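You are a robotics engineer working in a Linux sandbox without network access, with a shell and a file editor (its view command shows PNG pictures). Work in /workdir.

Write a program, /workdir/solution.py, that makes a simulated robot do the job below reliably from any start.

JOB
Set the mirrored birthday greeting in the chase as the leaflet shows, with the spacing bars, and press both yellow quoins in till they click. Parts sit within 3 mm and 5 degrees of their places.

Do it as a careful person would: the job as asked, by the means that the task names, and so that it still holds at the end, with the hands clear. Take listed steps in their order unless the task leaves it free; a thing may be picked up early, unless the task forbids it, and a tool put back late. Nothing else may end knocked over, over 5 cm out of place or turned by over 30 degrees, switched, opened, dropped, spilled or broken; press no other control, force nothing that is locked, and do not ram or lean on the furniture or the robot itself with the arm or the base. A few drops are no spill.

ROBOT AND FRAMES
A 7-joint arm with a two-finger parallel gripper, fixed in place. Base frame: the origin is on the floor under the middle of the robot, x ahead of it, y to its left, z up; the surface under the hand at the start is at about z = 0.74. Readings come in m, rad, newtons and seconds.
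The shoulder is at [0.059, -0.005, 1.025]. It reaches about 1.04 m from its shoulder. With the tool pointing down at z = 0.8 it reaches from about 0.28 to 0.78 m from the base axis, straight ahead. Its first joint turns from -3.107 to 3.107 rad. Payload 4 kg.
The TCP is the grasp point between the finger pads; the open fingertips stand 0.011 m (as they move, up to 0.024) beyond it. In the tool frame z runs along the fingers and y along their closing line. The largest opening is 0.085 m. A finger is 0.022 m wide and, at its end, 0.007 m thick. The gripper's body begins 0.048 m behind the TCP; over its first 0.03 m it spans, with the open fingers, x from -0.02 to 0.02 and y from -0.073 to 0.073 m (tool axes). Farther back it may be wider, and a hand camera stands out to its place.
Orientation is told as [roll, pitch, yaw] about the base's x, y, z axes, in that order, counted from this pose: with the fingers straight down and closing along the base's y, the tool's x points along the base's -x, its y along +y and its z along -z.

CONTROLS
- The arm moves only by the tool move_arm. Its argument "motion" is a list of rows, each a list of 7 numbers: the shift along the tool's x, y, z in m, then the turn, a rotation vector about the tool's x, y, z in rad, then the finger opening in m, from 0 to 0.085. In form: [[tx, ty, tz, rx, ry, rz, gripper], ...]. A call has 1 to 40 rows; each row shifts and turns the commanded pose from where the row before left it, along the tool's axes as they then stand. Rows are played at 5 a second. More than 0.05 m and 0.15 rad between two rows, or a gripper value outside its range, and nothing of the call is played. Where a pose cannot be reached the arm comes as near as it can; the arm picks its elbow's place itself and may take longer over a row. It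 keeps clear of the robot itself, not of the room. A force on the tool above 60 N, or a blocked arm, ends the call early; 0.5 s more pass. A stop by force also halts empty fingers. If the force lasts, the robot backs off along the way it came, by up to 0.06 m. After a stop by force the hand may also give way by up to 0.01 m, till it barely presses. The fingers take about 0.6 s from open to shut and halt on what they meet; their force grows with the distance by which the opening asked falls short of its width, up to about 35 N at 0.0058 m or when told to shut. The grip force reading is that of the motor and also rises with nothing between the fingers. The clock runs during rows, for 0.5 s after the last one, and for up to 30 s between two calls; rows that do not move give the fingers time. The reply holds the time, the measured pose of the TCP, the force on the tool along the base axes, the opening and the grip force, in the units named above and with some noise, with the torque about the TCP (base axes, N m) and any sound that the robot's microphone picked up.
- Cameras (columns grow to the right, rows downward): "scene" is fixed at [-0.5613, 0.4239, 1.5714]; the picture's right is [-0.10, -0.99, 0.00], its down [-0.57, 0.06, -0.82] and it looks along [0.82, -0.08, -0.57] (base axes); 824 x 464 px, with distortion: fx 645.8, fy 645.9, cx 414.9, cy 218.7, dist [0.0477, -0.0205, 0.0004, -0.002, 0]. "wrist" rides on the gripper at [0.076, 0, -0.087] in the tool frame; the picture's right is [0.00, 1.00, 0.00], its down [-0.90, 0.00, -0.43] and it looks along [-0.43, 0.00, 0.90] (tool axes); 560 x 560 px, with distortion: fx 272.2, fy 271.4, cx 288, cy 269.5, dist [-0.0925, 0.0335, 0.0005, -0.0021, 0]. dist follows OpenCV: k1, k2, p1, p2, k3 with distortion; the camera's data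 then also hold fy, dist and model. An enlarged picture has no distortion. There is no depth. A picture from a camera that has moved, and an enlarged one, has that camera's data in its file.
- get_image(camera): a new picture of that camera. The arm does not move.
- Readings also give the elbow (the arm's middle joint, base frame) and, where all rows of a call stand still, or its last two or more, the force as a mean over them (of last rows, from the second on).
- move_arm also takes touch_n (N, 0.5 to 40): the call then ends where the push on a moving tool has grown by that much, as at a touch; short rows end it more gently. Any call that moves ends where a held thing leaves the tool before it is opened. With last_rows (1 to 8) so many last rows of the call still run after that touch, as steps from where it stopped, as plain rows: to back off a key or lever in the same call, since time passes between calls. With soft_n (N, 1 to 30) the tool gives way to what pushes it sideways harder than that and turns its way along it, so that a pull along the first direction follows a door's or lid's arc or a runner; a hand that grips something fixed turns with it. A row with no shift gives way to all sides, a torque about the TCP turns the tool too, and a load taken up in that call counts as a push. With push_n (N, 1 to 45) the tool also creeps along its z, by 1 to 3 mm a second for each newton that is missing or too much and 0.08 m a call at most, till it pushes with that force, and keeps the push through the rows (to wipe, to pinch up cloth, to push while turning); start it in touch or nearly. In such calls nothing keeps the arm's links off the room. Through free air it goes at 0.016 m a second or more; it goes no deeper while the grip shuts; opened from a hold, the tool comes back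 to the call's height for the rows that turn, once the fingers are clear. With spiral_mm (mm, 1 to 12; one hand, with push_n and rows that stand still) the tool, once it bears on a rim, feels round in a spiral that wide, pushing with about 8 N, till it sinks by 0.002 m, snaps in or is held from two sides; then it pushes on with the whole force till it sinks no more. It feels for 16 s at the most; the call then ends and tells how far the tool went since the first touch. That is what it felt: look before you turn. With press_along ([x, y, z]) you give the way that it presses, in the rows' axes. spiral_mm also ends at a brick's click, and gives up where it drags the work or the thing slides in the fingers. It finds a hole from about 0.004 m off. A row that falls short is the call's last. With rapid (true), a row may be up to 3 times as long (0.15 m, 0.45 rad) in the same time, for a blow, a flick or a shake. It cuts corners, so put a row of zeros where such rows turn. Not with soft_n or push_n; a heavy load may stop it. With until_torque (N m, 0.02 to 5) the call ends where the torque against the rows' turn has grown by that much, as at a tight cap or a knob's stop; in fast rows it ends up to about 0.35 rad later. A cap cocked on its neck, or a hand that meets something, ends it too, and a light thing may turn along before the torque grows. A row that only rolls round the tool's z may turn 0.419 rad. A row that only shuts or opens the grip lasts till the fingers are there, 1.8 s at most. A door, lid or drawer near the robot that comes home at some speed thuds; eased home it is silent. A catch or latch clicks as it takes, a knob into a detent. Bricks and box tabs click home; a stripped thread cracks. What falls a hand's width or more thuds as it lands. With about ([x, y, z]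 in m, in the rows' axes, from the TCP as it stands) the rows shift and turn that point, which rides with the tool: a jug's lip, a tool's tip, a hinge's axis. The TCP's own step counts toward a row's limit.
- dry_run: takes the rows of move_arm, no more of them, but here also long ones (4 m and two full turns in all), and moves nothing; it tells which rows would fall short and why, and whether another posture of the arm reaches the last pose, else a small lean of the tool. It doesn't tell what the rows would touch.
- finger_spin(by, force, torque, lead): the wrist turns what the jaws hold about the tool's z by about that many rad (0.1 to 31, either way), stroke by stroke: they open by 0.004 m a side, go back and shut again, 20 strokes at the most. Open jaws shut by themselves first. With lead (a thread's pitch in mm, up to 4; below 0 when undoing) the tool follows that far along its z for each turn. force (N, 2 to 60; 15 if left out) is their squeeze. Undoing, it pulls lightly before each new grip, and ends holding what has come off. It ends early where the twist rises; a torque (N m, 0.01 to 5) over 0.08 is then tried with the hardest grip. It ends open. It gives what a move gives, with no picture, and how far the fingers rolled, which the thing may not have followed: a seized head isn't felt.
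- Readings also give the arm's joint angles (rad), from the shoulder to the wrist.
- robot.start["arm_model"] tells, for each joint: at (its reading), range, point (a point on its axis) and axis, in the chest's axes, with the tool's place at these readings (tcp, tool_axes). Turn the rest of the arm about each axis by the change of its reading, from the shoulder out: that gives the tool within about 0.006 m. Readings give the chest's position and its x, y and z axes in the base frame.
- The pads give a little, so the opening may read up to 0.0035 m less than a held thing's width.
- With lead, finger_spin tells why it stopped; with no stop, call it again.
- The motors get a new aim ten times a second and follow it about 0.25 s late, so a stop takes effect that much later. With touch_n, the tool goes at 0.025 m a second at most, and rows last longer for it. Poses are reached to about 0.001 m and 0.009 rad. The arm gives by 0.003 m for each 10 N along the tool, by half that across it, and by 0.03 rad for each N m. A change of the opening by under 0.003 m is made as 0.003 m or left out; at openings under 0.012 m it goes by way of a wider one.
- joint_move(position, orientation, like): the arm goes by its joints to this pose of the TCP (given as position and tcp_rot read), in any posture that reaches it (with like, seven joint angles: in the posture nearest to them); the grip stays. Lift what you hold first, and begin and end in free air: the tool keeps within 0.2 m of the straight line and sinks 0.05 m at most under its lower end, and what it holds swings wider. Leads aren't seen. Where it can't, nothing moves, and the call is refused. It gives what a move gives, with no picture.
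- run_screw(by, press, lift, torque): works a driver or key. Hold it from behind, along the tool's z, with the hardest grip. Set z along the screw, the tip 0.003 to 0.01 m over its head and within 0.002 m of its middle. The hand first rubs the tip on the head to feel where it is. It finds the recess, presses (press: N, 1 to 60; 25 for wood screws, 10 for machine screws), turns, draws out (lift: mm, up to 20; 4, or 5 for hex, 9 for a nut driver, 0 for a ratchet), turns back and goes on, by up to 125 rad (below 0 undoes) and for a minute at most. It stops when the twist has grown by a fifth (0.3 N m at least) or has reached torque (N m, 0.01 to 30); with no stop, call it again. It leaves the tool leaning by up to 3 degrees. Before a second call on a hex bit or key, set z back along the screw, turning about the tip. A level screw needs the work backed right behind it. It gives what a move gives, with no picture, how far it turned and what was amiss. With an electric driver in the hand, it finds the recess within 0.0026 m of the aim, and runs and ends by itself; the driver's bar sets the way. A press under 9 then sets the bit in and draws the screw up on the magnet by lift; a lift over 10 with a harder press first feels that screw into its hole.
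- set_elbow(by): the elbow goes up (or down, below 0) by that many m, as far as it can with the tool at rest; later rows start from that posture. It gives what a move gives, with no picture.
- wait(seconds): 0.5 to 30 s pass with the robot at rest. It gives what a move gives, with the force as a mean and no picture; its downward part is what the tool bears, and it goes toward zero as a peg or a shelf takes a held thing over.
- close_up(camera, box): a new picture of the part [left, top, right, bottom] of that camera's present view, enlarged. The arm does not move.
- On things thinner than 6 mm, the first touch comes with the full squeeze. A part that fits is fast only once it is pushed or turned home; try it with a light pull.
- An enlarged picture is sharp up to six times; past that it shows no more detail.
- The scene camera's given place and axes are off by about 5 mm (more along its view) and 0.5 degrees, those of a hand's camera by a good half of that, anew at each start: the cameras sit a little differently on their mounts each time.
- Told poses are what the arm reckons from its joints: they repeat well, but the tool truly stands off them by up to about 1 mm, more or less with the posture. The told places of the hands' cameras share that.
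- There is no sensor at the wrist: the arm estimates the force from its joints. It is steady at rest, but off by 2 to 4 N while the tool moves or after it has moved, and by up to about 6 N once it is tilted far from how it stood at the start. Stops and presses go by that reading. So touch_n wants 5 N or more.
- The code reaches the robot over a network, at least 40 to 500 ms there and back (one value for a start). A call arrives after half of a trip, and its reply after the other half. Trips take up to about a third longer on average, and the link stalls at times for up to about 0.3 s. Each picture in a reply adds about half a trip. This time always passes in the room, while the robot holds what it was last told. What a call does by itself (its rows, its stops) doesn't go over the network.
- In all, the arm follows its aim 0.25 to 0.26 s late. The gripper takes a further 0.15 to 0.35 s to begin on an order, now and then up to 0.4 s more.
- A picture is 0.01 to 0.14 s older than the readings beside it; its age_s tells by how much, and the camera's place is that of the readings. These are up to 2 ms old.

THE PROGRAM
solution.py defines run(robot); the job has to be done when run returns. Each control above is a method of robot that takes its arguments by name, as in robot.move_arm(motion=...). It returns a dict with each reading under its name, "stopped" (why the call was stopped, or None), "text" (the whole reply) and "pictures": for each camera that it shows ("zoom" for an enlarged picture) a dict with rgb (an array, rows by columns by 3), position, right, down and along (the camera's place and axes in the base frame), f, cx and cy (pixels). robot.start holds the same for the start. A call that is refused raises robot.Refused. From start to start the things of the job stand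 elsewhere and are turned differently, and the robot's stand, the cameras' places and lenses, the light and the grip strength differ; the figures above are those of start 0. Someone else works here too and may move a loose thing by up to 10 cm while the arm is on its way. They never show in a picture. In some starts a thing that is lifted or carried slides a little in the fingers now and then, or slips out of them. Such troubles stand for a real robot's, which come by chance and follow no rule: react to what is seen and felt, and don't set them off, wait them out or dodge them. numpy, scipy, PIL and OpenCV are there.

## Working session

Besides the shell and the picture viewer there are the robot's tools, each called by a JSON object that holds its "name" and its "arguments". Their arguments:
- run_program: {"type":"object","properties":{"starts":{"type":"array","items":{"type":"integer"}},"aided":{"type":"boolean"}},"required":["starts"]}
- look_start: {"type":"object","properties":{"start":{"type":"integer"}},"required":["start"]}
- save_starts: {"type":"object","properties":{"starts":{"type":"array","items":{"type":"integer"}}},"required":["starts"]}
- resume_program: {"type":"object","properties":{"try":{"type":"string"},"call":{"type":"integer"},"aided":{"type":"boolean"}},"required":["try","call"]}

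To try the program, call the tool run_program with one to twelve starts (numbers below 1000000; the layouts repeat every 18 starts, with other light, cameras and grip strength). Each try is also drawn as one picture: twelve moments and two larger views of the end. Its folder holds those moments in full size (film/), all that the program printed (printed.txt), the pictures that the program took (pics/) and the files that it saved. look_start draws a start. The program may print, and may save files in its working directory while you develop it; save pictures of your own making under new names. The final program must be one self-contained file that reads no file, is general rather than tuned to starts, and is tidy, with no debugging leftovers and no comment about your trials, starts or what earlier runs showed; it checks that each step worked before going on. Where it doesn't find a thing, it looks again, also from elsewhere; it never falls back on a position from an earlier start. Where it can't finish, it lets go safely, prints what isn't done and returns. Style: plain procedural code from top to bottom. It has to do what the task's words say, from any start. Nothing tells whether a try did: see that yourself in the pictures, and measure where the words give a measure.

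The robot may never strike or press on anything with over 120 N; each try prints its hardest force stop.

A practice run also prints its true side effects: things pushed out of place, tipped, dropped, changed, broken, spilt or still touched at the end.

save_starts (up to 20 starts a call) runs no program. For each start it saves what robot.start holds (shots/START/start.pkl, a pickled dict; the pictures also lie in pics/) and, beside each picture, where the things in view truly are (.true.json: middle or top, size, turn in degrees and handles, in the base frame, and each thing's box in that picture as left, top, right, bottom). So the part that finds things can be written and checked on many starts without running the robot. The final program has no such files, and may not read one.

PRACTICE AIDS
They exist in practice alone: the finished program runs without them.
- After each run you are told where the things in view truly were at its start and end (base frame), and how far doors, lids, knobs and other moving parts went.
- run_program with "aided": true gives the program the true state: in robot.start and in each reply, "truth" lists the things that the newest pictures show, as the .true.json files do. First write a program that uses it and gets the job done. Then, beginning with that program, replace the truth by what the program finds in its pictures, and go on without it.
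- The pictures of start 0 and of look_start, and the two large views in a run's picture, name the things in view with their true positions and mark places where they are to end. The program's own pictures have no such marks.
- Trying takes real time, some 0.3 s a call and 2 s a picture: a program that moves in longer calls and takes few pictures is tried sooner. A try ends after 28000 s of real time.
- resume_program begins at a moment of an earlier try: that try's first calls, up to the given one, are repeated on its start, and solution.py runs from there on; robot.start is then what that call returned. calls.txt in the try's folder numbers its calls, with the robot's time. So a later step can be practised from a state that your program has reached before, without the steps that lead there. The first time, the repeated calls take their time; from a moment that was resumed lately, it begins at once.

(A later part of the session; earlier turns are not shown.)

View /workdir/v/sc2.png

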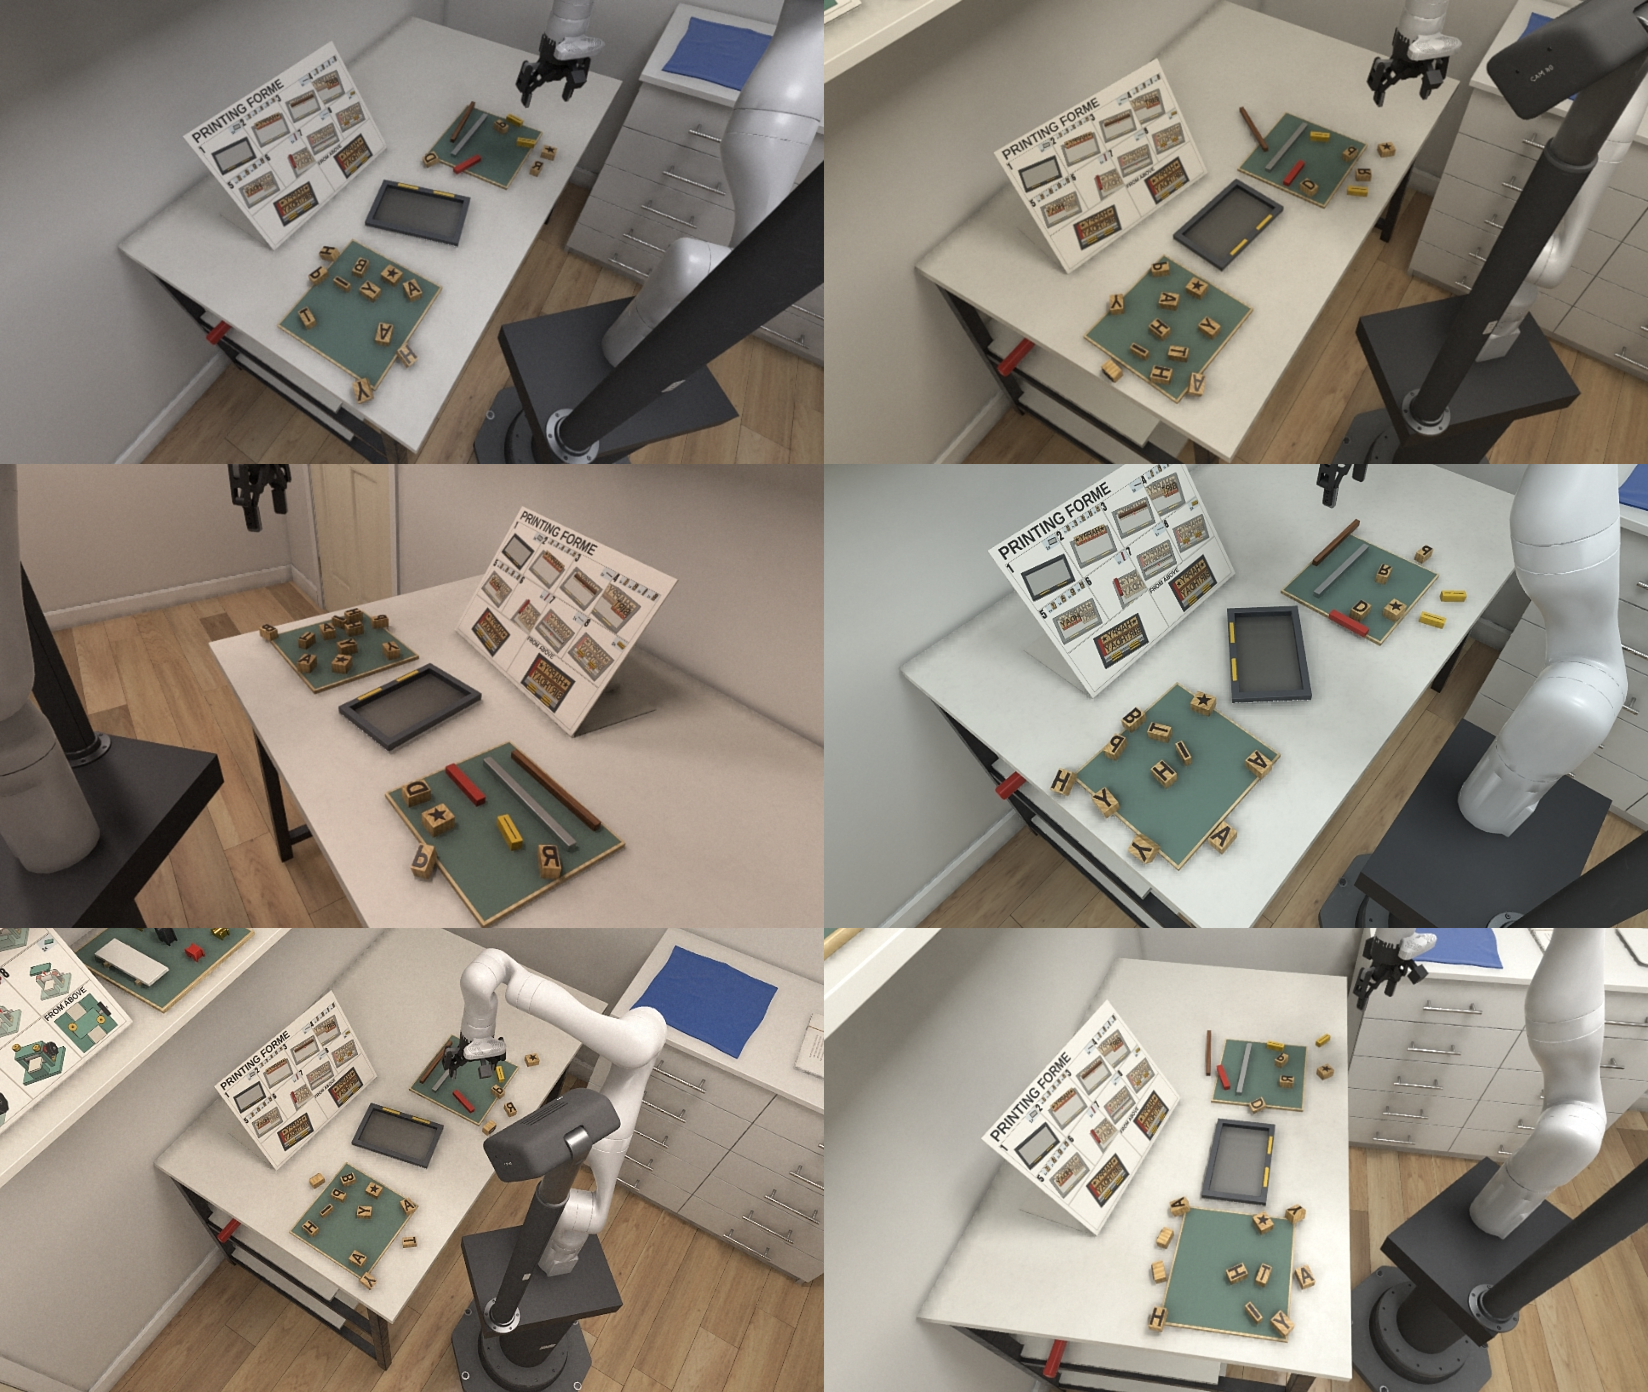

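```bash
cd /workdir; python3 - <<'E'
import json,pickle,numpy as np
for s in range(18):
    d=pickle.load(open(f'shots/{s}/start.pkl','rb'))
    t=json.load(open(f'shots/{s}/pics/000_scene.true.json'))['things']
    print('---',s,d['position'],d['tcp_rot'],len(t), 'shoulder',np.round(np.array(d['arm_model']['point'][1])+d['chest position'],3), d['pictures']['scene']['position'], d['pictures']['wrist']['f'])
    for x in t:
        print('   ',x['name'],x['centre'],x['size'],x['yaw'],x['tilt'],x['foot_top_z'],'r=%.2f'%np.hypot(*x['centre'][:2]), {k:v for k,v in x.items() if k not in('name','centre','size','yaw','tilt','foot_top_z','box')})
E
```

```text
--- 0 [0.4699, 0.1331, 0.9896] [-0.001, 0.002, -0.002] 16 shoulder [ 0.059 -0.005  1.025] [-0.5613  0.4239  1.5714] 272.2
    steel chase [0.548, 0.291, 0.75] [0.225, 0.143, 0.02] -151.0 0 [0.74, 0.76] r=0.62 {}
    star block [0.733, -0.144, 0.752] [0.03, 0.036, 0.023] 148.0 0 [0.74, 0.763] r=0.75 {}
    letter h block [0.305, 0.55, 0.761] [0.024, 0.036, 0.023] -32.0 0 [0.749, 0.772] r=0.63 {}
    letter a block [0.257, 0.374, 0.757] [0.027, 0.036, 0.023] 6.0 17 [0.74, 0.774] r=0.45 {}
    letter p block [0.217, 0.527, 0.761] [0.021, 0.036, 0.023] 13.0 0 [0.749, 0.772] r=0.57 {}
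    letter p block [0.616, 0.016, 0.757] [0.021, 0.036, 0.023] -176.0 19 [0.74, 0.774] r=0.62 {}
    letter y block [0.346, 0.439, 0.761] [0.026, 0.036, 0.023] 148.0 0 [0.749, 0.772] r=0.56 {}
    star block [0.435, 0.407, 0.761] [0.03, 0.036, 0.023] -79.0 0 [0.749, 0.772] r=0.60 {}
    letter b block [0.414, 0.486, 0.761] [0.022, 0.036, 0.023] -25.0 0 [0.749, 0.772] r=0.64 {}
    letter i block [0.185, 0.426, 0.746] [0.012, 0.036, 0.023] 41.0 90 [0.74, 0.752] r=0.46 {}
    letter r block [0.775, -0.07, 0.758] [0.023, 0.036, 0.023] 3.0 20 [0.74, 0.776] r=0.78 {}
    letter t block [0.292, 0.46, 0.761] [0.02, 0.036, 0.023] -66.0 0 [0.749, 0.772] r=0.54 {}
    letter h block [0.366, 0.62, 0.761] [0.024, 0.036, 0.023] 60.0 0 [0.749, 0.772] r=0.72 {}
    letter d block [0.825, 0.005, 0.761] [0.025, 0.036, 0.023] 51.0 0 [0.749, 0.772] r=0.83 {}
    letter a block [0.4, 0.54, 0.761] [0.027, 0.036, 0.023] 140.0 0 [0.749, 0.772] r=0.67 {}
    letter y block [0.499, 0.509, 0.757] [0.026, 0.036, 0.023] 175.0 17 [0.74, 0.775] r=0.71 {}
--- 1 [0.543, -0.0117, 0.9963] [0.002, 0.0, 0.002] 16 shoulder [ 0.057 -0.005  1.025] [0.2107 0.4426 1.5912] 272.2
    steel chase [0.483, -0.178, 0.75] [0.225, 0.143, 0.02] 165.0 0 [0.74, 0.76] r=0.51 {}
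    star block [0.273, -0.6, 0.752] [0.03, 0.036, 0.023] -49.0 0 [0.74, 0.763] r=0.66 {}
    letter h block [0.292, 0.126, 0.756] [0.024, 0.036, 0.023] -119.0 17 [0.74, 0.773] r=0.32 {}
    letter a block [0.434, 0.133, 0.761] [0.027, 0.036, 0.023] -151.0 0 [0.749, 0.772] r=0.45 {}
    letter p block [0.459, 0.242, 0.758] [0.021, 0.036, 0.023] -39.0 20 [0.74, 0.775] r=0.52 {}
    letter p block [0.283, -0.482, 0.752] [0.021, 0.036, 0.023] 37.0 0 [0.74, 0.763] r=0.56 {}
    letter y block [0.529, 0.123, 0.761] [0.026, 0.036, 0.023] 9.0 0 [0.749, 0.772] r=0.54 {}
    star block [0.488, 0.004, 0.761] [0.03, 0.036, 0.023] -42.0 0 [0.749, 0.772] r=0.49 {}
    letter b block [0.528, 0.052, 0.761] [0.022, 0.036, 0.023] 84.0 0 [0.749, 0.772] r=0.53 {}
    letter i block [0.344, 0.102, 0.761] [0.012, 0.036, 0.023] -13.0 0 [0.749, 0.772] r=0.36 {}
    letter r block [0.382, -0.554, 0.761] [0.023, 0.036, 0.023] -6.0 0 [0.749, 0.772] r=0.67 {}
    letter t block [0.351, 0.188, 0.761] [0.02, 0.036, 0.023] 28.0 0 [0.749, 0.772] r=0.40 {}
    letter h block [0.547, 0.2, 0.761] [0.024, 0.036, 0.023] -66.0 0 [0.749, 0.772] r=0.58 {}
    letter d block [0.349, -0.309, 0.752] [0.025, 0.036, 0.023] -78.0 90 [0.74, 0.765] r=0.47 {}
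    letter a block [0.35, 0.021, 0.761] [0.027, 0.036, 0.023] -91.0 0 [0.749, 0.772] r=0.35 {}
    letter y block [0.407, 0.03, 0.761] [0.026, 0.036, 0.023] 71.0 0 [0.749, 0.772] r=0.41 {}
--- 2 [0.5412, 0.0361, 0.9907] [0.0, 0.002, -0.002] 16 shoulder [ 0.058 -0.005  1.025] [-0.1457  0.7683  1.5194] 272.2
    steel chase [0.434, 0.418, 0.75] [0.225, 0.143, 0.02] 26.0 0 [0.74, 0.76] r=0.60 {}
    star block [0.666, 0.051, 0.761] [0.03, 0.036, 0.023] -32.0 0 [0.749, 0.772] r=0.67 {}
    letter h block [0.137, 0.479, 0.752] [0.024, 0.036, 0.023] 155.0 0 [0.74, 0.763] r=0.50 {}
    letter a block [0.112, 0.598, 0.761] [0.027, 0.036, 0.023] -43.0 0 [0.749, 0.772] r=0.61 {}
    letter p block [0.393, 0.592, 0.761] [0.021, 0.036, 0.023] -176.0 0 [0.749, 0.772] r=0.71 {}
    letter p block [0.623, 0.151, 0.761] [0.021, 0.036, 0.023] -161.0 0 [0.749, 0.772] r=0.64 {}
    letter y block [0.233, 0.444, 0.761] [0.026, 0.036, 0.023] 172.0 0 [0.749, 0.772] r=0.50 {}
    star block [0.206, 0.525, 0.761] [0.03, 0.036, 0.023] -141.0 0 [0.749, 0.772] r=0.56 {}
    letter b block [0.312, 0.586, 0.761] [0.022, 0.036, 0.023] -120.0 0 [0.749, 0.772] r=0.66 {}
    letter i block [0.27, 0.628, 0.761] [0.012, 0.036, 0.023] -65.0 0 [0.749, 0.772] r=0.68 {}
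    letter r block [0.525, 0.06, 0.752] [0.023, 0.036, 0.023] -90.0 0 [0.74, 0.763] r=0.53 {}
    letter t block [0.222, 0.571, 0.761] [0.02, 0.036, 0.023] 59.0 0 [0.749, 0.772] r=0.61 {}
    letter h block [0.334, 0.691, 0.752] [0.024, 0.036, 0.023] -126.0 90 [0.74, 0.764] r=0.77 {}
    letter d block [0.538, 0.206, 0.761] [0.025, 0.036, 0.023] -138.0 0 [0.749, 0.772] r=0.58 {}
    letter a block [0.158, 0.686, 0.761] [0.027, 0.036, 0.023] 100.0 0 [0.749, 0.772] r=0.70 {}
    letter y block [0.211, 0.76, 0.758] [0.026, 0.036, 0.023] 35.0 21 [0.74, 0.776] r=0.79 {}
--- 3 [0.4176, 0.1723, 1.0393] [0.0, 0.0, 0.0] 16 shoulder [ 0.06  -0.005  1.025] [-0.4033  0.6025  1.4203] 272.2
    steel chase [0.425, 0.381, 0.75] [0.225, 0.143, 0.02] 34.0 0 [0.74, 0.76] r=0.57 {}
    star block [0.502, 0.018, 0.752] [0.03, 0.036, 0.023] -26.0 0 [0.74, 0.763] r=0.50 {}
    letter h block [0.158, 0.572, 0.761] [0.024, 0.036, 0.023] -48.0 0 [0.749, 0.772] r=0.59 {}
    letter a block [0.098, 0.585, 0.761] [0.027, 0.036, 0.023] 29.0 0 [0.749, 0.772] r=0.59 {}
    letter p block [0.136, 0.449, 0.761] [0.021, 0.036, 0.023] -145.0 0 [0.749, 0.772] r=0.47 {}
    letter p block [0.539, -0.015, 0.752] [0.021, 0.036, 0.023] -56.0 0 [0.74, 0.763] r=0.54 {}
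    letter y block [0.261, 0.573, 0.761] [0.026, 0.036, 0.023] 28.0 0 [0.749, 0.772] r=0.63 {}
    star block [0.286, 0.633, 0.757] [0.03, 0.036, 0.023] 19.0 18 [0.74, 0.775] r=0.69 {}
    letter b block [0.321, 0.528, 0.761] [0.022, 0.036, 0.023] 158.0 0 [0.749, 0.772] r=0.62 {}
    letter i block [0.086, 0.489, 0.761] [0.012, 0.036, 0.023] 15.0 0 [0.749, 0.772] r=0.50 {}
    letter r block [0.602, 0.002, 0.761] [0.023, 0.036, 0.023] 46.0 0 [0.749, 0.772] r=0.60 {}
    letter t block [0.129, 0.528, 0.761] [0.02, 0.036, 0.023] -148.0 0 [0.749, 0.772] r=0.54 {}
    letter h block [0.133, 0.677, 0.761] [0.024, 0.036, 0.023] -11.0 0 [0.749, 0.772] r=0.69 {}
    letter d block [0.461, 0.163, 0.761] [0.025, 0.036, 0.023] 51.0 0 [0.749, 0.772] r=0.49 {}
    letter a block [0.186, 0.477, 0.761] [0.027, 0.036, 0.023] -180.0 0 [0.749, 0.772] r=0.51 {}
    letter y block [0.217, 0.647, 0.761] [0.026, 0.036, 0.023] -39.0 0 [0.749, 0.772] r=0.68 {}
--- 4 [0.2986, 0.3828, 1.0163] [0.002, 0.0, 0.0] 16 shoulder [ 0.064 -0.003  1.025] [ 0.7007 -0.4357  1.5394] 272.2
    steel chase [0.571, 0.286, 0.75] [0.225, 0.143, 0.02] -135.0 0 [0.74, 0.76] r=0.64 {}
    star block [0.738, 0.068, 0.761] [0.03, 0.036, 0.023] -9.0 0 [0.749, 0.772] r=0.74 {}
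    letter h block [0.319, 0.509, 0.761] [0.024, 0.036, 0.023] -52.0 0 [0.749, 0.772] r=0.60 {}
    letter a block [0.326, 0.597, 0.761] [0.027, 0.036, 0.023] -49.0 0 [0.749, 0.772] r=0.68 {}
    letter p block [0.381, 0.411, 0.761] [0.021, 0.036, 0.023] -112.0 0 [0.749, 0.772] r=0.56 {}
    letter p block [0.661, 0.059, 0.761] [0.021, 0.036, 0.023] -58.0 0 [0.749, 0.772] r=0.66 {}
    letter y block [0.285, 0.397, 0.761] [0.026, 0.036, 0.023] -80.0 0 [0.749, 0.772] r=0.49 {}
    star block [0.459, 0.436, 0.761] [0.03, 0.036, 0.023] 165.0 0 [0.749, 0.772] r=0.63 {}
    letter b block [0.347, 0.363, 0.761] [0.022, 0.036, 0.023] -164.0 0 [0.749, 0.772] r=0.50 {}
    letter i block [0.224, 0.497, 0.761] [0.012, 0.036, 0.023] -76.0 0 [0.749, 0.772] r=0.55 {}
    letter r block [0.681, 0.01, 0.761] [0.023, 0.036, 0.023] 135.0 0 [0.749, 0.772] r=0.68 {}
    letter t block [0.262, 0.456, 0.761] [0.02, 0.036, 0.023] -41.0 0 [0.749, 0.772] r=0.53 {}
    letter h block [0.371, 0.641, 0.758] [0.024, 0.036, 0.023] 170.0 22 [0.74, 0.777] r=0.74 {}
    letter d block [0.604, 0.101, 0.761] [0.025, 0.036, 0.023] 117.0 0 [0.749, 0.772] r=0.61 {}
    letter a block [0.18, 0.524, 0.758] [0.027, 0.036, 0.023] -109.0 19 [0.74, 0.776] r=0.55 {}
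    letter y block [0.47, 0.535, 0.758] [0.026, 0.036, 0.023] 127.0 24 [0.74, 0.777] r=0.71 {}
--- 5 [0.4501, 0.1172, 1.0149] [0.0, -0.002, 0.0] 16 shoulder [ 0.058 -0.005  1.025] [-0.2983  0.3661  1.4835] 272.2
    steel chase [0.571, 0.383, 0.75] [0.225, 0.143, 0.02] -46.0 0 [0.74, 0.76] r=0.69 {}
    star block [0.619, 0.077, 0.756] [0.03, 0.036, 0.023] -144.0 20 [0.74, 0.772] r=0.62 {}
    letter h block [0.285, 0.569, 0.761] [0.024, 0.036, 0.023] 55.0 0 [0.749, 0.772] r=0.64 {}
    letter a block [0.216, 0.464, 0.752] [0.027, 0.036, 0.023] -139.0 0 [0.74, 0.763] r=0.51 {}
    letter p block [0.176, 0.542, 0.761] [0.021, 0.036, 0.023] 106.0 0 [0.749, 0.772] r=0.57 {}
    letter p block [0.694, 0.105, 0.761] [0.021, 0.036, 0.023] 131.0 0 [0.749, 0.772] r=0.70 {}
    letter y block [0.409, 0.565, 0.761] [0.026, 0.036, 0.023] 104.0 0 [0.749, 0.772] r=0.70 {}
    star block [0.438, 0.485, 0.761] [0.03, 0.036, 0.023] 173.0 0 [0.749, 0.772] r=0.65 {}
    letter b block [0.472, 0.565, 0.761] [0.022, 0.036, 0.023] -32.0 0 [0.749, 0.772] r=0.74 {}
    letter i block [0.303, 0.49, 0.761] [0.012, 0.036, 0.023] 28.0 0 [0.749, 0.772] r=0.58 {}
    letter r block [0.834, 0.042, 0.755] [0.023, 0.036, 0.023] 175.0 25 [0.74, 0.771] r=0.84 {}
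    letter t block [0.261, 0.513, 0.761] [0.02, 0.036, 0.023] -35.0 0 [0.749, 0.772] r=0.58 {}
    letter h block [0.292, 0.683, 0.761] [0.024, 0.036, 0.023] -63.0 0 [0.749, 0.772] r=0.74 {}
    letter d block [0.603, 0.166, 0.761] [0.025, 0.036, 0.023] 171.0 0 [0.749, 0.772] r=0.63 {}
    letter a block [0.256, 0.642, 0.761] [0.027, 0.036, 0.023] -140.0 0 [0.749, 0.772] r=0.69 {}
    letter y block [0.35, 0.51, 0.761] [0.026, 0.036, 0.023] 64.0 0 [0.749, 0.772] r=0.62 {}
--- 6 [0.4911, 0.0391, 1.0287] [0.0, 0.0, 0.0] 16 shoulder [ 0.057 -0.004  1.025] [ 0.2919 -0.8941  1.4194] 272.2
    steel chase [0.527, -0.129, 0.75] [0.225, 0.143, 0.02] -41.0 0 [0.74, 0.76] r=0.54 {}
    star block [0.327, -0.539, 0.752] [0.03, 0.036, 0.023] -112.0 0 [0.74, 0.763] r=0.63 {}
    letter h block [0.43, 0.161, 0.761] [0.024, 0.036, 0.023] -70.0 0 [0.749, 0.772] r=0.46 {}
    letter a block [0.387, 0.226, 0.761] [0.027, 0.036, 0.023] 3.0 0 [0.749, 0.772] r=0.45 {}
    letter p block [0.594, 0.167, 0.761] [0.021, 0.036, 0.023] 125.0 0 [0.749, 0.772] r=0.62 {}
    letter p block [0.31, -0.437, 0.752] [0.021, 0.036, 0.023] -111.0 0 [0.74, 0.763] r=0.54 {}
    letter y block [0.598, 0.274, 0.761] [0.026, 0.036, 0.023] -50.0 0 [0.749, 0.772] r=0.66 {}
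    star block [0.475, 0.051, 0.761] [0.03, 0.036, 0.023] -44.0 0 [0.749, 0.772] r=0.48 {}
    letter b block [0.499, 0.128, 0.761] [0.022, 0.036, 0.023] -19.0 0 [0.749, 0.772] r=0.52 {}
    letter i block [0.526, 0.222, 0.761] [0.012, 0.036, 0.023] -169.0 0 [0.749, 0.772] r=0.57 {}
    letter r block [0.465, -0.506, 0.761] [0.023, 0.036, 0.023] -83.0 0 [0.749, 0.772] r=0.69 {}
    letter t block [0.337, 0.146, 0.752] [0.02, 0.036, 0.023] 45.0 0 [0.74, 0.763] r=0.37 {}
    letter h block [0.563, 0.099, 0.761] [0.024, 0.036, 0.023] 66.0 0 [0.749, 0.772] r=0.57 {}
    letter d block [0.396, -0.355, 0.761] [0.025, 0.036, 0.023] 69.0 0 [0.749, 0.772] r=0.53 {}
    letter a block [0.412, 0.062, 0.761] [0.027, 0.036, 0.023] 1.0 0 [0.749, 0.772] r=0.42 {}
    letter y block [0.554, 0.035, 0.761] [0.026, 0.036, 0.023] 121.0 0 [0.749, 0.772] r=0.56 {}
--- 7 [0.436, 0.278, 1.0828] [0.0, 0.0, 0.004] 16 shoulder [ 0.063 -0.005  1.025] [ 0.1673 -0.7568  1.5085] 272.2
    steel chase [0.492, -0.071, 0.75] [0.225, 0.143, 0.02] -91.0 0 [0.74, 0.76] r=0.50 {}
    star block [0.344, -0.522, 0.752] [0.03, 0.036, 0.023] -85.0 0 [0.74, 0.763] r=0.63 {}
    letter h block [0.504, 0.226, 0.761] [0.024, 0.036, 0.023] -96.0 0 [0.749, 0.772] r=0.55 {}
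    letter a block [0.402, 0.293, 0.761] [0.027, 0.036, 0.023] -88.0 0 [0.749, 0.772] r=0.50 {}
    letter p block [0.576, 0.216, 0.761] [0.021, 0.036, 0.023] -78.0 0 [0.749, 0.772] r=0.62 {}
    letter p block [0.306, -0.329, 0.752] [0.021, 0.036, 0.023] 88.0 0 [0.74, 0.763] r=0.45 {}
    letter y block [0.573, 0.163, 0.761] [0.026, 0.036, 0.023] -30.0 0 [0.749, 0.772] r=0.60 {}
    star block [0.506, 0.122, 0.761] [0.03, 0.036, 0.023] -157.0 0 [0.749, 0.772] r=0.52 {}
    letter b block [0.568, 0.099, 0.761] [0.022, 0.036, 0.023] -51.0 0 [0.749, 0.772] r=0.58 {}
    letter i block [0.484, 0.279, 0.761] [0.012, 0.036, 0.023] -171.0 0 [0.749, 0.772] r=0.56 {}
    letter r block [0.314, -0.439, 0.752] [0.023, 0.036, 0.023] -124.0 0 [0.74, 0.763] r=0.54 {}
    letter t block [0.55, 0.299, 0.761] [0.02, 0.036, 0.023] 10.0 0 [0.749, 0.772] r=0.63 {}
    letter h block [0.629, 0.302, 0.752] [0.024, 0.036, 0.023] -2.0 90 [0.74, 0.764] r=0.70 {}
    letter d block [0.41, -0.259, 0.761] [0.025, 0.036, 0.023] -58.0 0 [0.749, 0.772] r=0.48 {}
    letter a block [0.434, 0.112, 0.761] [0.027, 0.036, 0.023] 146.0 0 [0.749, 0.772] r=0.45 {}
    letter y block [0.45, 0.174, 0.761] [0.026, 0.036, 0.023] 147.0 0 [0.749, 0.772] r=0.48 {}
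--- 8 [0.4594, 0.0242, 1.0478] [0.0, -0.002, 0.002] 16 shoulder [ 0.056 -0.004  1.025] [-0.24    0.7055  1.3576] 272.2
    steel chase [0.479, 0.353, 0.75] [0.225, 0.143, 0.02] 105.0 0 [0.74, 0.76] r=0.60 {}
    star block [0.478, 0.038, 0.752] [0.03, 0.036, 0.023] -15.0 0 [0.74, 0.763] r=0.48 {}
    letter h block [0.213, 0.543, 0.761] [0.024, 0.036, 0.023] -54.0 0 [0.749, 0.772] r=0.58 {}
    letter a block [0.115, 0.537, 0.761] [0.027, 0.036, 0.023] -47.0 0 [0.749, 0.772] r=0.55 {}
    letter p block [0.292, 0.604, 0.761] [0.021, 0.036, 0.023] 157.0 0 [0.749, 0.772] r=0.67 {}
    letter p block [0.61, 0.076, 0.761] [0.021, 0.036, 0.023] 23.0 0 [0.749, 0.772] r=0.61 {}
    letter y block [0.38, 0.512, 0.761] [0.026, 0.036, 0.023] -51.0 0 [0.749, 0.772] r=0.64 {}
    star block [0.232, 0.337, 0.757] [0.03, 0.036, 0.023] 13.0 21 [0.74, 0.774] r=0.41 {}
    letter b block [0.34, 0.579, 0.761] [0.022, 0.036, 0.023] -126.0 0 [0.749, 0.772] r=0.67 {}
    letter i block [0.186, 0.609, 0.761] [0.012, 0.036, 0.023] -48.0 0 [0.749, 0.772] r=0.64 {}
    letter r block [0.534, 0.067, 0.761] [0.023, 0.036, 0.023] -31.0 0 [0.749, 0.772] r=0.54 {}
    letter t block [0.158, 0.507, 0.761] [0.02, 0.036, 0.023] -149.0 0 [0.749, 0.772] r=0.53 {}
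    letter h block [0.265, 0.516, 0.761] [0.024, 0.036, 0.023] 157.0 0 [0.749, 0.772] r=0.58 {}
    letter d block [0.544, 0.132, 0.761] [0.025, 0.036, 0.023] -147.0 0 [0.749, 0.772] r=0.56 {}
    letter a block [0.214, 0.442, 0.761] [0.027, 0.036, 0.023] -137.0 0 [0.749, 0.772] r=0.49 {}
    letter y block [0.334, 0.454, 0.761] [0.026, 0.036, 0.023] 175.0 0 [0.749, 0.772] r=0.56 {}
--- 9 [0.2386, 0.4118, 1.0124] [0.002, 0.002, 0.0] 16 shoulder [ 0.065 -0.002  1.025] [ 0.2232 -0.3066  1.631 ] 272.2
    steel chase [0.445, 0.358, 0.75] [0.225, 0.143, 0.02] -47.0 0 [0.74, 0.76] r=0.57 {}
    star block [0.579, -0.038, 0.752] [0.03, 0.036, 0.023] 175.0 0 [0.74, 0.763] r=0.58 {}
    letter h block [0.158, 0.503, 0.761] [0.024, 0.036, 0.023] 38.0 0 [0.749, 0.772] r=0.53 {}
    letter a block [0.112, 0.527, 0.761] [0.027, 0.036, 0.023] -43.0 0 [0.749, 0.772] r=0.54 {}
    letter p block [0.241, 0.318, 0.75] [0.021, 0.036, 0.023] 90.0 90 [0.74, 0.761] r=0.40 {}
    letter p block [0.526, -0.005, 0.752] [0.021, 0.036, 0.023] 12.0 0 [0.74, 0.763] r=0.53 {}
    letter y block [0.29, 0.525, 0.761] [0.026, 0.036, 0.023] -135.0 0 [0.749, 0.772] r=0.60 {}
    star block [0.373, 0.515, 0.761] [0.03, 0.036, 0.023] -24.0 0 [0.749, 0.772] r=0.64 {}
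    letter b block [0.358, 0.572, 0.758] [0.022, 0.036, 0.023] -63.0 23 [0.74, 0.777] r=0.67 {}
    letter i block [0.216, 0.562, 0.761] [0.012, 0.036, 0.023] 136.0 0 [0.749, 0.772] r=0.60 {}
    letter r block [0.537, 0.096, 0.761] [0.023, 0.036, 0.023] -87.0 0 [0.749, 0.772] r=0.55 {}
    letter t block [0.113, 0.456, 0.758] [0.02, 0.036, 0.023] 175.0 23 [0.74, 0.777] r=0.47 {}
    letter h block [0.272, 0.639, 0.761] [0.024, 0.036, 0.023] 141.0 0 [0.749, 0.772] r=0.69 {}
    letter d block [0.513, 0.158, 0.761] [0.025, 0.036, 0.023] 98.0 0 [0.749, 0.772] r=0.54 {}
    letter a block [0.289, 0.433, 0.761] [0.027, 0.036, 0.023] -42.0 0 [0.749, 0.772] r=0.52 {}
    letter y block [0.196, 0.409, 0.761] [0.026, 0.036, 0.023] 155.0 0 [0.749, 0.772] r=0.45 {}
--- 10 [0.5435, 0.0001, 1.0116] [0.0, 0.0, 0.002] 16 shoulder [ 0.057 -0.005  1.025] [ 0.1198 -0.8698  1.8463] 272.2
    steel chase [0.528, -0.039, 0.75] [0.225, 0.143, 0.02] -92.0 0 [0.74, 0.76] r=0.53 {}
    star block [0.343, -0.384, 0.757] [0.03, 0.036, 0.023] 155.0 26 [0.74, 0.774] r=0.51 {}
    letter h block [0.335, 0.349, 0.752] [0.024, 0.036, 0.023] -142.0 0 [0.74, 0.763] r=0.48 {}
    letter a block [0.336, 0.269, 0.752] [0.027, 0.036, 0.023] -55.0 0 [0.74, 0.763] r=0.43 {}
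    letter p block [0.574, 0.274, 0.761] [0.021, 0.036, 0.023] -164.0 0 [0.749, 0.772] r=0.64 {}
    letter p block [0.397, -0.459, 0.75] [0.021, 0.036, 0.023] -96.0 90 [0.74, 0.761] r=0.61 {}
    letter y block [0.402, 0.223, 0.761] [0.026, 0.036, 0.023] -93.0 0 [0.749, 0.772] r=0.46 {}
    star block [0.574, 0.219, 0.761] [0.03, 0.036, 0.023] -178.0 0 [0.749, 0.772] r=0.61 {}
    letter b block [0.568, 0.136, 0.761] [0.022, 0.036, 0.023] -67.0 0 [0.749, 0.772] r=0.58 {}
    letter i block [0.469, 0.276, 0.761] [0.012, 0.036, 0.023] -176.0 0 [0.749, 0.772] r=0.54 {}
    letter r block [0.313, -0.457, 0.752] [0.023, 0.036, 0.023] -166.0 0 [0.74, 0.763] r=0.55 {}
    letter t block [0.415, 0.324, 0.761] [0.02, 0.036, 0.023] -48.0 0 [0.749, 0.772] r=0.53 {}
    letter h block [0.556, 0.365, 0.761] [0.024, 0.036, 0.023] 72.0 0 [0.749, 0.772] r=0.67 {}
    letter d block [0.331, -0.232, 0.752] [0.025, 0.036, 0.023] -162.0 90 [0.74, 0.765] r=0.40 {}
    letter a block [0.402, 0.163, 0.761] [0.027, 0.036, 0.023] -89.0 0 [0.749, 0.772] r=0.43 {}
    letter y block [0.502, 0.225, 0.761] [0.026, 0.036, 0.023] -63.0 0 [0.749, 0.772] r=0.55 {}
--- 11 [0.4479, 0.0349, 1.0584] [0.002, -0.002, 0.0] 16 shoulder [0.064 0.003 1.025] [-0.1486  0.5097  1.5291] 272.2
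    steel chase [0.543, 0.301, 0.75] [0.225, 0.143, 0.02] -43.0 0 [0.74, 0.76] r=0.62 {}
    star block [0.796, 0.021, 0.761] [0.03, 0.036, 0.023] 107.0 0 [0.749, 0.772] r=0.80 {}
    letter h block [0.281, 0.539, 0.761] [0.024, 0.036, 0.023] -74.0 0 [0.749, 0.772] r=0.61 {}
    letter a block [0.237, 0.506, 0.761] [0.027, 0.036, 0.023] 55.0 0 [0.749, 0.772] r=0.56 {}
    letter p block [0.376, 0.397, 0.761] [0.021, 0.036, 0.023] 33.0 0 [0.749, 0.772] r=0.55 {}
    letter p block [0.678, -0.082, 0.752] [0.021, 0.036, 0.023] -60.0 0 [0.74, 0.763] r=0.68 {}
    letter y block [0.303, 0.407, 0.761] [0.026, 0.036, 0.023] -48.0 0 [0.749, 0.772] r=0.51 {}
    star block [0.47, 0.443, 0.761] [0.03, 0.036, 0.023] -29.0 0 [0.749, 0.772] r=0.65 {}
    letter b block [0.436, 0.596, 0.751] [0.022, 0.036, 0.023] -51.0 90 [0.74, 0.762] r=0.74 {}
    letter i block [0.234, 0.383, 0.752] [0.012, 0.036, 0.023] 107.0 0 [0.74, 0.763] r=0.45 {}
    letter r block [0.791, -0.07, 0.752] [0.023, 0.036, 0.023] -50.0 0 [0.74, 0.763] r=0.79 {}
    letter t block [0.177, 0.441, 0.752] [0.02, 0.036, 0.023] -93.0 0 [0.74, 0.763] r=0.48 {}
    letter h block [0.366, 0.617, 0.761] [0.024, 0.036, 0.023] -111.0 0 [0.749, 0.772] r=0.72 {}
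    letter d block [0.688, 0.223, 0.758] [0.025, 0.036, 0.023] -86.0 20 [0.74, 0.776] r=0.72 {}
    letter a block [0.346, 0.364, 0.761] [0.027, 0.036, 0.023] -44.0 0 [0.749, 0.772] r=0.50 {}
    letter y block [0.404, 0.462, 0.761] [0.026, 0.036, 0.023] -145.0 0 [0.749, 0.772] r=0.61 {}
--- 12 [0.5434, 0.0133, 0.981] [0.0, -0.002, 0.0] 16 shoulder [ 0.057 -0.005  1.025] [-0.1675  0.4667  1.58  ] 272.2
    steel chase [0.48, 0.312, 0.75] [0.225, 0.143, 0.02] 61.0 0 [0.74, 0.76] r=0.57 {}
    star block [0.599, -0.076, 0.752] [0.03, 0.036, 0.023] -36.0 0 [0.74, 0.763] r=0.60 {}
    letter h block [0.14, 0.416, 0.756] [0.024, 0.036, 0.023] 118.0 16 [0.74, 0.773] r=0.44 {}
    letter a block [0.189, 0.45, 0.761] [0.027, 0.036, 0.023] 66.0 0 [0.749, 0.772] r=0.49 {}
    letter p block [0.351, 0.563, 0.761] [0.021, 0.036, 0.023] 31.0 0 [0.749, 0.772] r=0.66 {}
    letter p block [0.72, 0.018, 0.761] [0.021, 0.036, 0.023] 113.0 0 [0.749, 0.772] r=0.72 {}
    letter y block [0.095, 0.507, 0.757] [0.026, 0.036, 0.023] 94.0 17 [0.74, 0.774] r=0.52 {}
    star block [0.315, 0.411, 0.761] [0.03, 0.036, 0.023] -50.0 0 [0.749, 0.772] r=0.52 {}
    letter b block [0.349, 0.472, 0.761] [0.022, 0.036, 0.023] -125.0 0 [0.749, 0.772] r=0.59 {}
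    letter i block [0.318, 0.516, 0.761] [0.012, 0.036, 0.023] 133.0 0 [0.749, 0.772] r=0.61 {}
    letter r block [0.552, -0.021, 0.752] [0.023, 0.036, 0.023] -134.0 0 [0.74, 0.763] r=0.55 {}
    letter t block [0.258, 0.593, 0.761] [0.02, 0.036, 0.023] -68.0 0 [0.749, 0.772] r=0.65 {}
    letter h block [0.405, 0.535, 0.757] [0.024, 0.036, 0.023] 144.0 18 [0.74, 0.774] r=0.67 {}
    letter d block [0.642, 0.242, 0.757] [0.025, 0.036, 0.023] -165.0 15 [0.74, 0.774] r=0.69 {}
    letter a block [0.27, 0.376, 0.761] [0.027, 0.036, 0.023] -77.0 0 [0.749, 0.772] r=0.46 {}
    letter y block [0.288, 0.462, 0.761] [0.026, 0.036, 0.023] -50.0 0 [0.749, 0.772] r=0.54 {}
--- 13 [0.4189, 0.0897, 1.0894] [0.0, 0.0, 0.0] 16 shoulder [ 0.057 -0.004  1.025] [-0.4508  0.6278  1.886 ] 272.2
    steel chase [0.462, 0.421, 0.75] [0.225, 0.143, 0.02] -53.0 0 [0.74, 0.76] r=0.63 {}
    star block [0.602, -0.02, 0.752] [0.03, 0.036, 0.023] 179.0 0 [0.74, 0.763] r=0.60 {}
    letter h block [0.219, 0.62, 0.761] [0.024, 0.036, 0.023] -54.0 0 [0.749, 0.772] r=0.66 {}
    letter a block [0.088, 0.572, 0.758] [0.027, 0.036, 0.023] 72.0 20 [0.74, 0.776] r=0.58 {}
    letter p block [0.363, 0.595, 0.761] [0.021, 0.036, 0.023] -4.0 0 [0.749, 0.772] r=0.70 {}
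    letter p block [0.601, 0.079, 0.761] [0.021, 0.036, 0.023] -147.0 0 [0.749, 0.772] r=0.61 {}
    letter y block [0.199, 0.523, 0.761] [0.026, 0.036, 0.023] -52.0 0 [0.749, 0.772] r=0.56 {}
    star block [0.297, 0.529, 0.761] [0.03, 0.036, 0.023] -45.0 0 [0.749, 0.772] r=0.61 {}
    letter b block [0.157, 0.723, 0.751] [0.022, 0.036, 0.023] -56.0 90 [0.74, 0.762] r=0.74 {}
    letter i block [0.18, 0.665, 0.761] [0.012, 0.036, 0.023] -44.0 0 [0.749, 0.772] r=0.69 {}
    letter r block [0.533, 0.068, 0.752] [0.023, 0.036, 0.023] -15.0 0 [0.74, 0.763] r=0.54 {}
    letter t block [0.157, 0.593, 0.761] [0.02, 0.036, 0.023] 157.0 0 [0.749, 0.772] r=0.61 {}
    letter h block [0.121, 0.632, 0.761] [0.024, 0.036, 0.023] 155.0 0 [0.749, 0.772] r=0.64 {}
    letter d block [0.516, 0.214, 0.761] [0.025, 0.036, 0.023] 120.0 0 [0.749, 0.772] r=0.56 {}
    letter a block [0.28, 0.591, 0.761] [0.027, 0.036, 0.023] 156.0 0 [0.749, 0.772] r=0.65 {}
    letter y block [0.298, 0.695, 0.761] [0.026, 0.036, 0.023] 85.0 0 [0.749, 0.772] r=0.76 {}
--- 14 [0.2056, 0.4216, 1.0774] [-0.002, 0.0, 0.0] 16 shoulder [ 0.065 -0.002  1.025] [ 0.6489 -0.37    1.3532] 272.2
    steel chase [0.441, 0.418, 0.75] [0.225, 0.143, 0.02] -124.0 0 [0.74, 0.76] r=0.61 {}
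    star block [0.55, 0.15, 0.761] [0.03, 0.036, 0.023] -44.0 0 [0.749, 0.772] r=0.57 {}
    letter h block [0.249, 0.647, 0.761] [0.024, 0.036, 0.023] 132.0 0 [0.749, 0.772] r=0.69 {}
    letter a block [0.196, 0.621, 0.761] [0.027, 0.036, 0.023] 37.0 0 [0.749, 0.772] r=0.65 {}
    letter p block [0.294, 0.694, 0.761] [0.021, 0.036, 0.023] -55.0 0 [0.749, 0.772] r=0.75 {}
    letter p block [0.546, 0.081, 0.757] [0.021, 0.036, 0.023] 171.0 16 [0.74, 0.773] r=0.55 {}
    letter y block [0.356, 0.576, 0.761] [0.026, 0.036, 0.023] -142.0 0 [0.749, 0.772] r=0.68 {}
    star block [0.275, 0.501, 0.761] [0.03, 0.036, 0.023] -2.0 0 [0.749, 0.772] r=0.57 {}
    letter b block [0.073, 0.584, 0.761] [0.022, 0.036, 0.023] 65.0 0 [0.749, 0.772] r=0.59 {}
    letter i block [0.207, 0.667, 0.761] [0.012, 0.036, 0.023] -112.0 0 [0.749, 0.772] r=0.70 {}
    letter r block [0.704, 0.118, 0.761] [0.023, 0.036, 0.023] 11.0 0 [0.749, 0.772] r=0.71 {}
    letter t block [0.168, 0.572, 0.761] [0.02, 0.036, 0.023] 169.0 0 [0.749, 0.772] r=0.60 {}
    letter h block [0.227, 0.705, 0.761] [0.024, 0.036, 0.023] -43.0 0 [0.749, 0.772] r=0.74 {}
    letter d block [0.508, 0.192, 0.761] [0.025, 0.036, 0.023] -51.0 0 [0.749, 0.772] r=0.54 {}
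    letter a block [0.206, 0.486, 0.761] [0.027, 0.036, 0.023] -1.0 0 [0.749, 0.772] r=0.53 {}
    letter y block [0.262, 0.567, 0.761] [0.026, 0.036, 0.023] -48.0 0 [0.749, 0.772] r=0.62 {}
--- 15 [0.5017, -0.2072, 1.0244] [0.0, 0.002, -0.001] 16 shoulder [ 0.06  -0.006  1.025] [0.1306 0.54   1.5691] 272.2
    steel chase [0.52, -0.032, 0.75] [0.225, 0.143, 0.02] 131.0 0 [0.74, 0.76] r=0.52 {}
    star block [0.38, -0.272, 0.761] [0.03, 0.036, 0.023] -5.0 0 [0.749, 0.772] r=0.47 {}
    letter h block [0.492, 0.284, 0.761] [0.024, 0.036, 0.023] -96.0 0 [0.749, 0.772] r=0.57 {}
    letter a block [0.353, 0.305, 0.752] [0.027, 0.036, 0.023] 179.0 0 [0.74, 0.763] r=0.47 {}
    letter p block [0.59, 0.297, 0.761] [0.021, 0.036, 0.023] -167.0 0 [0.749, 0.772] r=0.66 {}
    letter p block [0.416, -0.473, 0.752] [0.021, 0.036, 0.023] 173.0 0 [0.74, 0.763] r=0.63 {}
    letter y block [0.53, 0.377, 0.761] [0.026, 0.036, 0.023] -100.0 0 [0.749, 0.772] r=0.65 {}
    star block [0.533, 0.139, 0.761] [0.03, 0.036, 0.023] -76.0 0 [0.749, 0.772] r=0.55 {}
    letter b block [0.605, 0.24, 0.761] [0.022, 0.036, 0.023] -2.0 0 [0.749, 0.772] r=0.65 {}
    letter i block [0.493, 0.236, 0.761] [0.012, 0.036, 0.023] 67.0 0 [0.749, 0.772] r=0.55 {}
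    letter r block [0.45, -0.352, 0.761] [0.023, 0.036, 0.023] 11.0 0 [0.749, 0.772] r=0.57 {}
    letter t block [0.552, 0.231, 0.761] [0.02, 0.036, 0.023] -68.0 0 [0.749, 0.772] r=0.60 {}
    letter h block [0.61, 0.393, 0.757] [0.024, 0.036, 0.023] -162.0 18 [0.74, 0.774] r=0.73 {}
    letter d block [0.433, -0.229, 0.761] [0.025, 0.036, 0.023] -3.0 0 [0.749, 0.772] r=0.49 {}
    letter a block [0.382, 0.176, 0.761] [0.027, 0.036, 0.023] 85.0 0 [0.749, 0.772] r=0.42 {}
    letter y block [0.433, 0.392, 0.756] [0.026, 0.036, 0.023] 93.0 32 [0.74, 0.773] r=0.58 {}
--- 16 [0.4353, 0.1485, 1.0819] [0.0, 0.0, 0.002] 16 shoulder [ 0.058 -0.005  1.025] [-0.4555  0.4753  2.311 ] 272.2
    steel chase [0.495, 0.323, 0.75] [0.225, 0.143, 0.02] 58.0 0 [0.74, 0.76] r=0.59 {}
    star block [0.679, -0.128, 0.752] [0.03, 0.036, 0.023] 2.0 0 [0.74, 0.763] r=0.69 {}
    letter h block [0.255, 0.598, 0.761] [0.024, 0.036, 0.023] 127.0 0 [0.749, 0.772] r=0.65 {}
    letter a block [0.148, 0.491, 0.761] [0.027, 0.036, 0.023] -43.0 0 [0.749, 0.772] r=0.51 {}
    letter p block [0.334, 0.514, 0.761] [0.021, 0.036, 0.023] -37.0 0 [0.749, 0.772] r=0.61 {}
    letter p block [0.579, 0.008, 0.761] [0.021, 0.036, 0.023] 124.0 0 [0.749, 0.772] r=0.58 {}
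    letter y block [0.088, 0.476, 0.757] [0.026, 0.036, 0.023] 135.0 21 [0.74, 0.774] r=0.48 {}
    star block [0.33, 0.419, 0.761] [0.03, 0.036, 0.023] -41.0 0 [0.749, 0.772] r=0.53 {}
    letter b block [0.376, 0.482, 0.761] [0.022, 0.036, 0.023] 12.0 0 [0.749, 0.772] r=0.61 {}
    letter i block [0.296, 0.552, 0.761] [0.012, 0.036, 0.023] -146.0 0 [0.749, 0.772] r=0.63 {}
    letter r block [0.517, -0.013, 0.752] [0.023, 0.036, 0.023] -78.0 0 [0.74, 0.763] r=0.52 {}
    letter t block [0.17, 0.354, 0.752] [0.02, 0.036, 0.023] 174.0 0 [0.74, 0.763] r=0.39 {}
    letter h block [0.395, 0.566, 0.752] [0.024, 0.036, 0.023] -154.0 90 [0.74, 0.764] r=0.69 {}
    letter d block [0.466, 0.063, 0.752] [0.025, 0.036, 0.023] 139.0 90 [0.74, 0.765] r=0.47 {}
    letter a block [0.267, 0.34, 0.761] [0.027, 0.036, 0.023] -74.0 0 [0.749, 0.772] r=0.43 {}
    letter y block [0.272, 0.455, 0.761] [0.026, 0.036, 0.023] -15.0 0 [0.749, 0.772] r=0.53 {}
--- 17 [0.5381, -0.0718, 0.9918] [0.0, 0.0, -0.002] 16 shoulder [ 0.062 -0.005  1.025] [0.0037 0.7399 1.6238] 272.2
    steel chase [0.5, 0.346, 0.75] [0.225, 0.143, 0.02] -45.0 0 [0.74, 0.76] r=0.61 {}
    star block [0.596, -0.019, 0.752] [0.03, 0.036, 0.023] -6.0 0 [0.74, 0.763] r=0.60 {}
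    letter h block [0.281, 0.522, 0.761] [0.024, 0.036, 0.023] -13.0 0 [0.749, 0.772] r=0.59 {}
    letter a block [0.199, 0.417, 0.752] [0.027, 0.036, 0.023] -107.0 0 [0.74, 0.763] r=0.46 {}
    letter p block [0.38, 0.639, 0.75] [0.021, 0.036, 0.023] 59.0 90 [0.74, 0.761] r=0.74 {}
    letter p block [0.696, 0.054, 0.761] [0.021, 0.036, 0.023] 18.0 0 [0.749, 0.772] r=0.70 {}
    letter y block [0.156, 0.513, 0.761] [0.026, 0.036, 0.023] -83.0 0 [0.749, 0.772] r=0.54 {}
    star block [0.337, 0.412, 0.761] [0.03, 0.036, 0.023] 82.0 0 [0.749, 0.772] r=0.53 {}
    letter b block [0.436, 0.591, 0.751] [0.022, 0.036, 0.023] -79.0 90 [0.74, 0.762] r=0.73 {}
    letter i block [0.203, 0.542, 0.761] [0.012, 0.036, 0.023] 91.0 0 [0.749, 0.772] r=0.58 {}
    letter r block [0.624, 0.098, 0.761] [0.023, 0.036, 0.023] -46.0 0 [0.749, 0.772] r=0.63 {}
    letter t block [0.247, 0.482, 0.761] [0.02, 0.036, 0.023] -150.0 0 [0.749, 0.772] r=0.54 {}
    letter h block [0.301, 0.687, 0.761] [0.024, 0.036, 0.023] -139.0 0 [0.749, 0.772] r=0.75 {}
    letter d block [0.606, 0.211, 0.758] [0.025, 0.036, 0.023] -10.0 22 [0.74, 0.776] r=0.64 {}
    letter a block [0.477, 0.528, 0.758] [0.027, 0.036, 0.023] -25.0 19 [0.74, 0.776] r=0.71 {}
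    letter y block [0.313, 0.341, 0.758] [0.026, 0.036, 0.023] 2.0 22 [0.74, 0.777] r=0.46 {}
```

```bash
cd /workdir; cat > solution.py <<'E'
import numpy as np
def run(robot):
    # leaflet close-ups from the fixed camera
    r=robot.close_up(camera='scene',box=[80,40,400,330])
    print(r['text'])
    for k,v in r['pictures'].items(): print(k,{a:(b if a!='rgb' else b.shape) for a,b in v.items()})
    for b in ([90,90,250,250],[200,50,360,210],[140,180,300,320],[220,120,360,260]):
        r=robot.close_up(camera='scene',box=b)
    r=robot.close_up(camera='scene',box=[320,180,480,290])
    r=robot.close_up(camera='scene',box=[400,120,590,230])
    r=robot.close_up(camera='wrist',box=[140,140,420,420])
    for k,v in r['pictures'].items(): print(k,{a:(b if a!='rgb' else b.shape) for a,b in v.items()})
    r=robot.close_up(camera='wrist',box=[0,0,560,560])
    for k,v in r['pictures'].items(): print(k,{a:(b if a!='rgb' else b.shape) for a,b in v.items()})
    print(r['text'])
    print(dir(robot))
E
```

```text
(no output)
```

{"name": "run_program", "arguments": {"starts": [3], "aided": true}}

```text
start 3: the program ran to its end; ended at 4 s after 9 calls; force stops 0; side effects: none; picture: runs/003_start3/film.png
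truly, at the start (base frame, m): steel chase middle [0.425, 0.381, 0.75], turned 34.0 degrees; star block middle [0.502, 0.018, 0.752], turned -26.0 degrees; letter h block middle [0.158, 0.572, 0.761], turned -48.0 degrees; letter a block middle [0.098, 0.585, 0.761], turned 29.0 degrees; letter p block middle [0.136, 0.449, 0.761], turned -145.0 degrees; letter p block middle [0.539, -0.015, 0.752], turned -56.0 degrees; letter y block middle [0.261, 0.573, 0.761], turned 28.0 degrees; star block middle [0.286, 0.633, 0.757], turned 19.0 degrees; letter b block middle [0.321, 0.528, 0.761], turned 158.0 degrees; letter i block middle [0.086, 0.489, 0.761], turned 15.0 degrees; letter r block middle [0.602, 0.002, 0.761], turned 46.0 degrees; letter t block middle [0.129, 0.528, 0.761], turned -148.0 degrees; letter h block middle [0.133, 0.677, 0.761], turned -11.0 degrees; letter d block middle [0.461, 0.163, 0.761], turned 51.0 degrees; letter a block middle [0.186, 0.477, 0.761], turned -180.0 degrees; letter y block middle [0.217, 0.647, 0.761], turned -39.0 degrees
truly, at the end (base frame, m): steel chase middle [0.425, 0.381, 0.75], turned 34.0 degrees; star block middle [0.502, 0.018, 0.752], turned -26.0 degrees; letter h block middle [0.158, 0.572, 0.761], turned -48.0 degrees; letter a block middle [0.098, 0.585, 0.761], turned 29.0 degrees; letter p block middle [0.136, 0.449, 0.761], turned -145.0 degrees; letter p block middle [0.539, -0.015, 0.752], turned -56.0 degrees; letter y block middle [0.261, 0.573, 0.761], turned 28.0 degrees; star block middle [0.286, 0.633, 0.757], turned 19.0 degrees; letter b block middle [0.321, 0.528, 0.761], turned 158.0 degrees; letter i block middle [0.086, 0.489, 0.761], turned 15.0 degrees; letter r block middle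 [0.602, 0.002, 0.761], turned 46.0 degrees; letter t block middle [0.129, 0.528, 0.761], turned -148.0 degrees; letter h block middle [0.133, 0.677, 0.761], turned -11.0 degrees; letter d block middle [0.461, 0.163, 0.761], turned 51.0 degrees; letter a block middle [0.186, 0.477, 0.761], turned -180.0 degrees; letter y block middle [0.217, 0.647, 0.761], turned -39.0 degrees
1.59 times; it has an f, cx and cy of its own
zoom {'position': array([-0.4033,  0.6025,  1.4203]), 'right': array([-0.2792, -0.9602,  0.    ]), 'down': array([-0.5699,  0.1657, -0.8048]), 'along': array([ 0.7728, -0.2247, -0.5935]), 'f': 909.3, 'cx': 685.6, 'cy': 283.1, 'age_s': 0.121, 'rgb': (460, 824, 3)}
zoom {'position': array([0.3406, 0.1723, 1.1265]), 'right': array([ 1.e-04,  1.e+00, -6.e-04]), 'down': array([9.028e-01, 2.000e-04, 4.301e-01]), 'along': array([ 4.301e-01, -7.000e-04, -9.028e-01]), 'f': 519.5, 'cx': 294.9, 'cy': 258.4, 'age_s': 0.048, 'rgb': (560, 560, 3)}
zoom {'position': array([0.3406, 0.1723, 1.1265]), 'right': array([ 1.e-04,  1.e+00, -6.e-04]), 'down': array([9.028e-01, 1.000e-04, 4.301e-01]), 'along': array([ 4.301e-01, -7.000e-04, -9.028e-01]), 'f': 254.4, 'cx': 286.0, 'cy': 269.6, 'age_s': 0.05, 'rgb': (560, 560, 3)}
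0.93 times; it has an f, cx and cy of its own
['Refused', '__class__', '__copy__', '__deepcopy__', '__delattr__', '__dict__', '__dir__', '__doc__', '__eq__', '__firstlineno__', '__format__', '__ge__', '__getattr__', '__getattribute__', '__getstate__', '__gt__', '__hash__', '__init__', '__init_subclass__', '__le__', '__lt__', '__module__', '__ne__', '__new__', '__reduce__', '__reduce_ex__', '__repr__', '__setattr__', '__sizeof__', '__static_attributes__', '__str__', '__subclasshook__', '__weakref__', '_answer', '_n', 'start']
```

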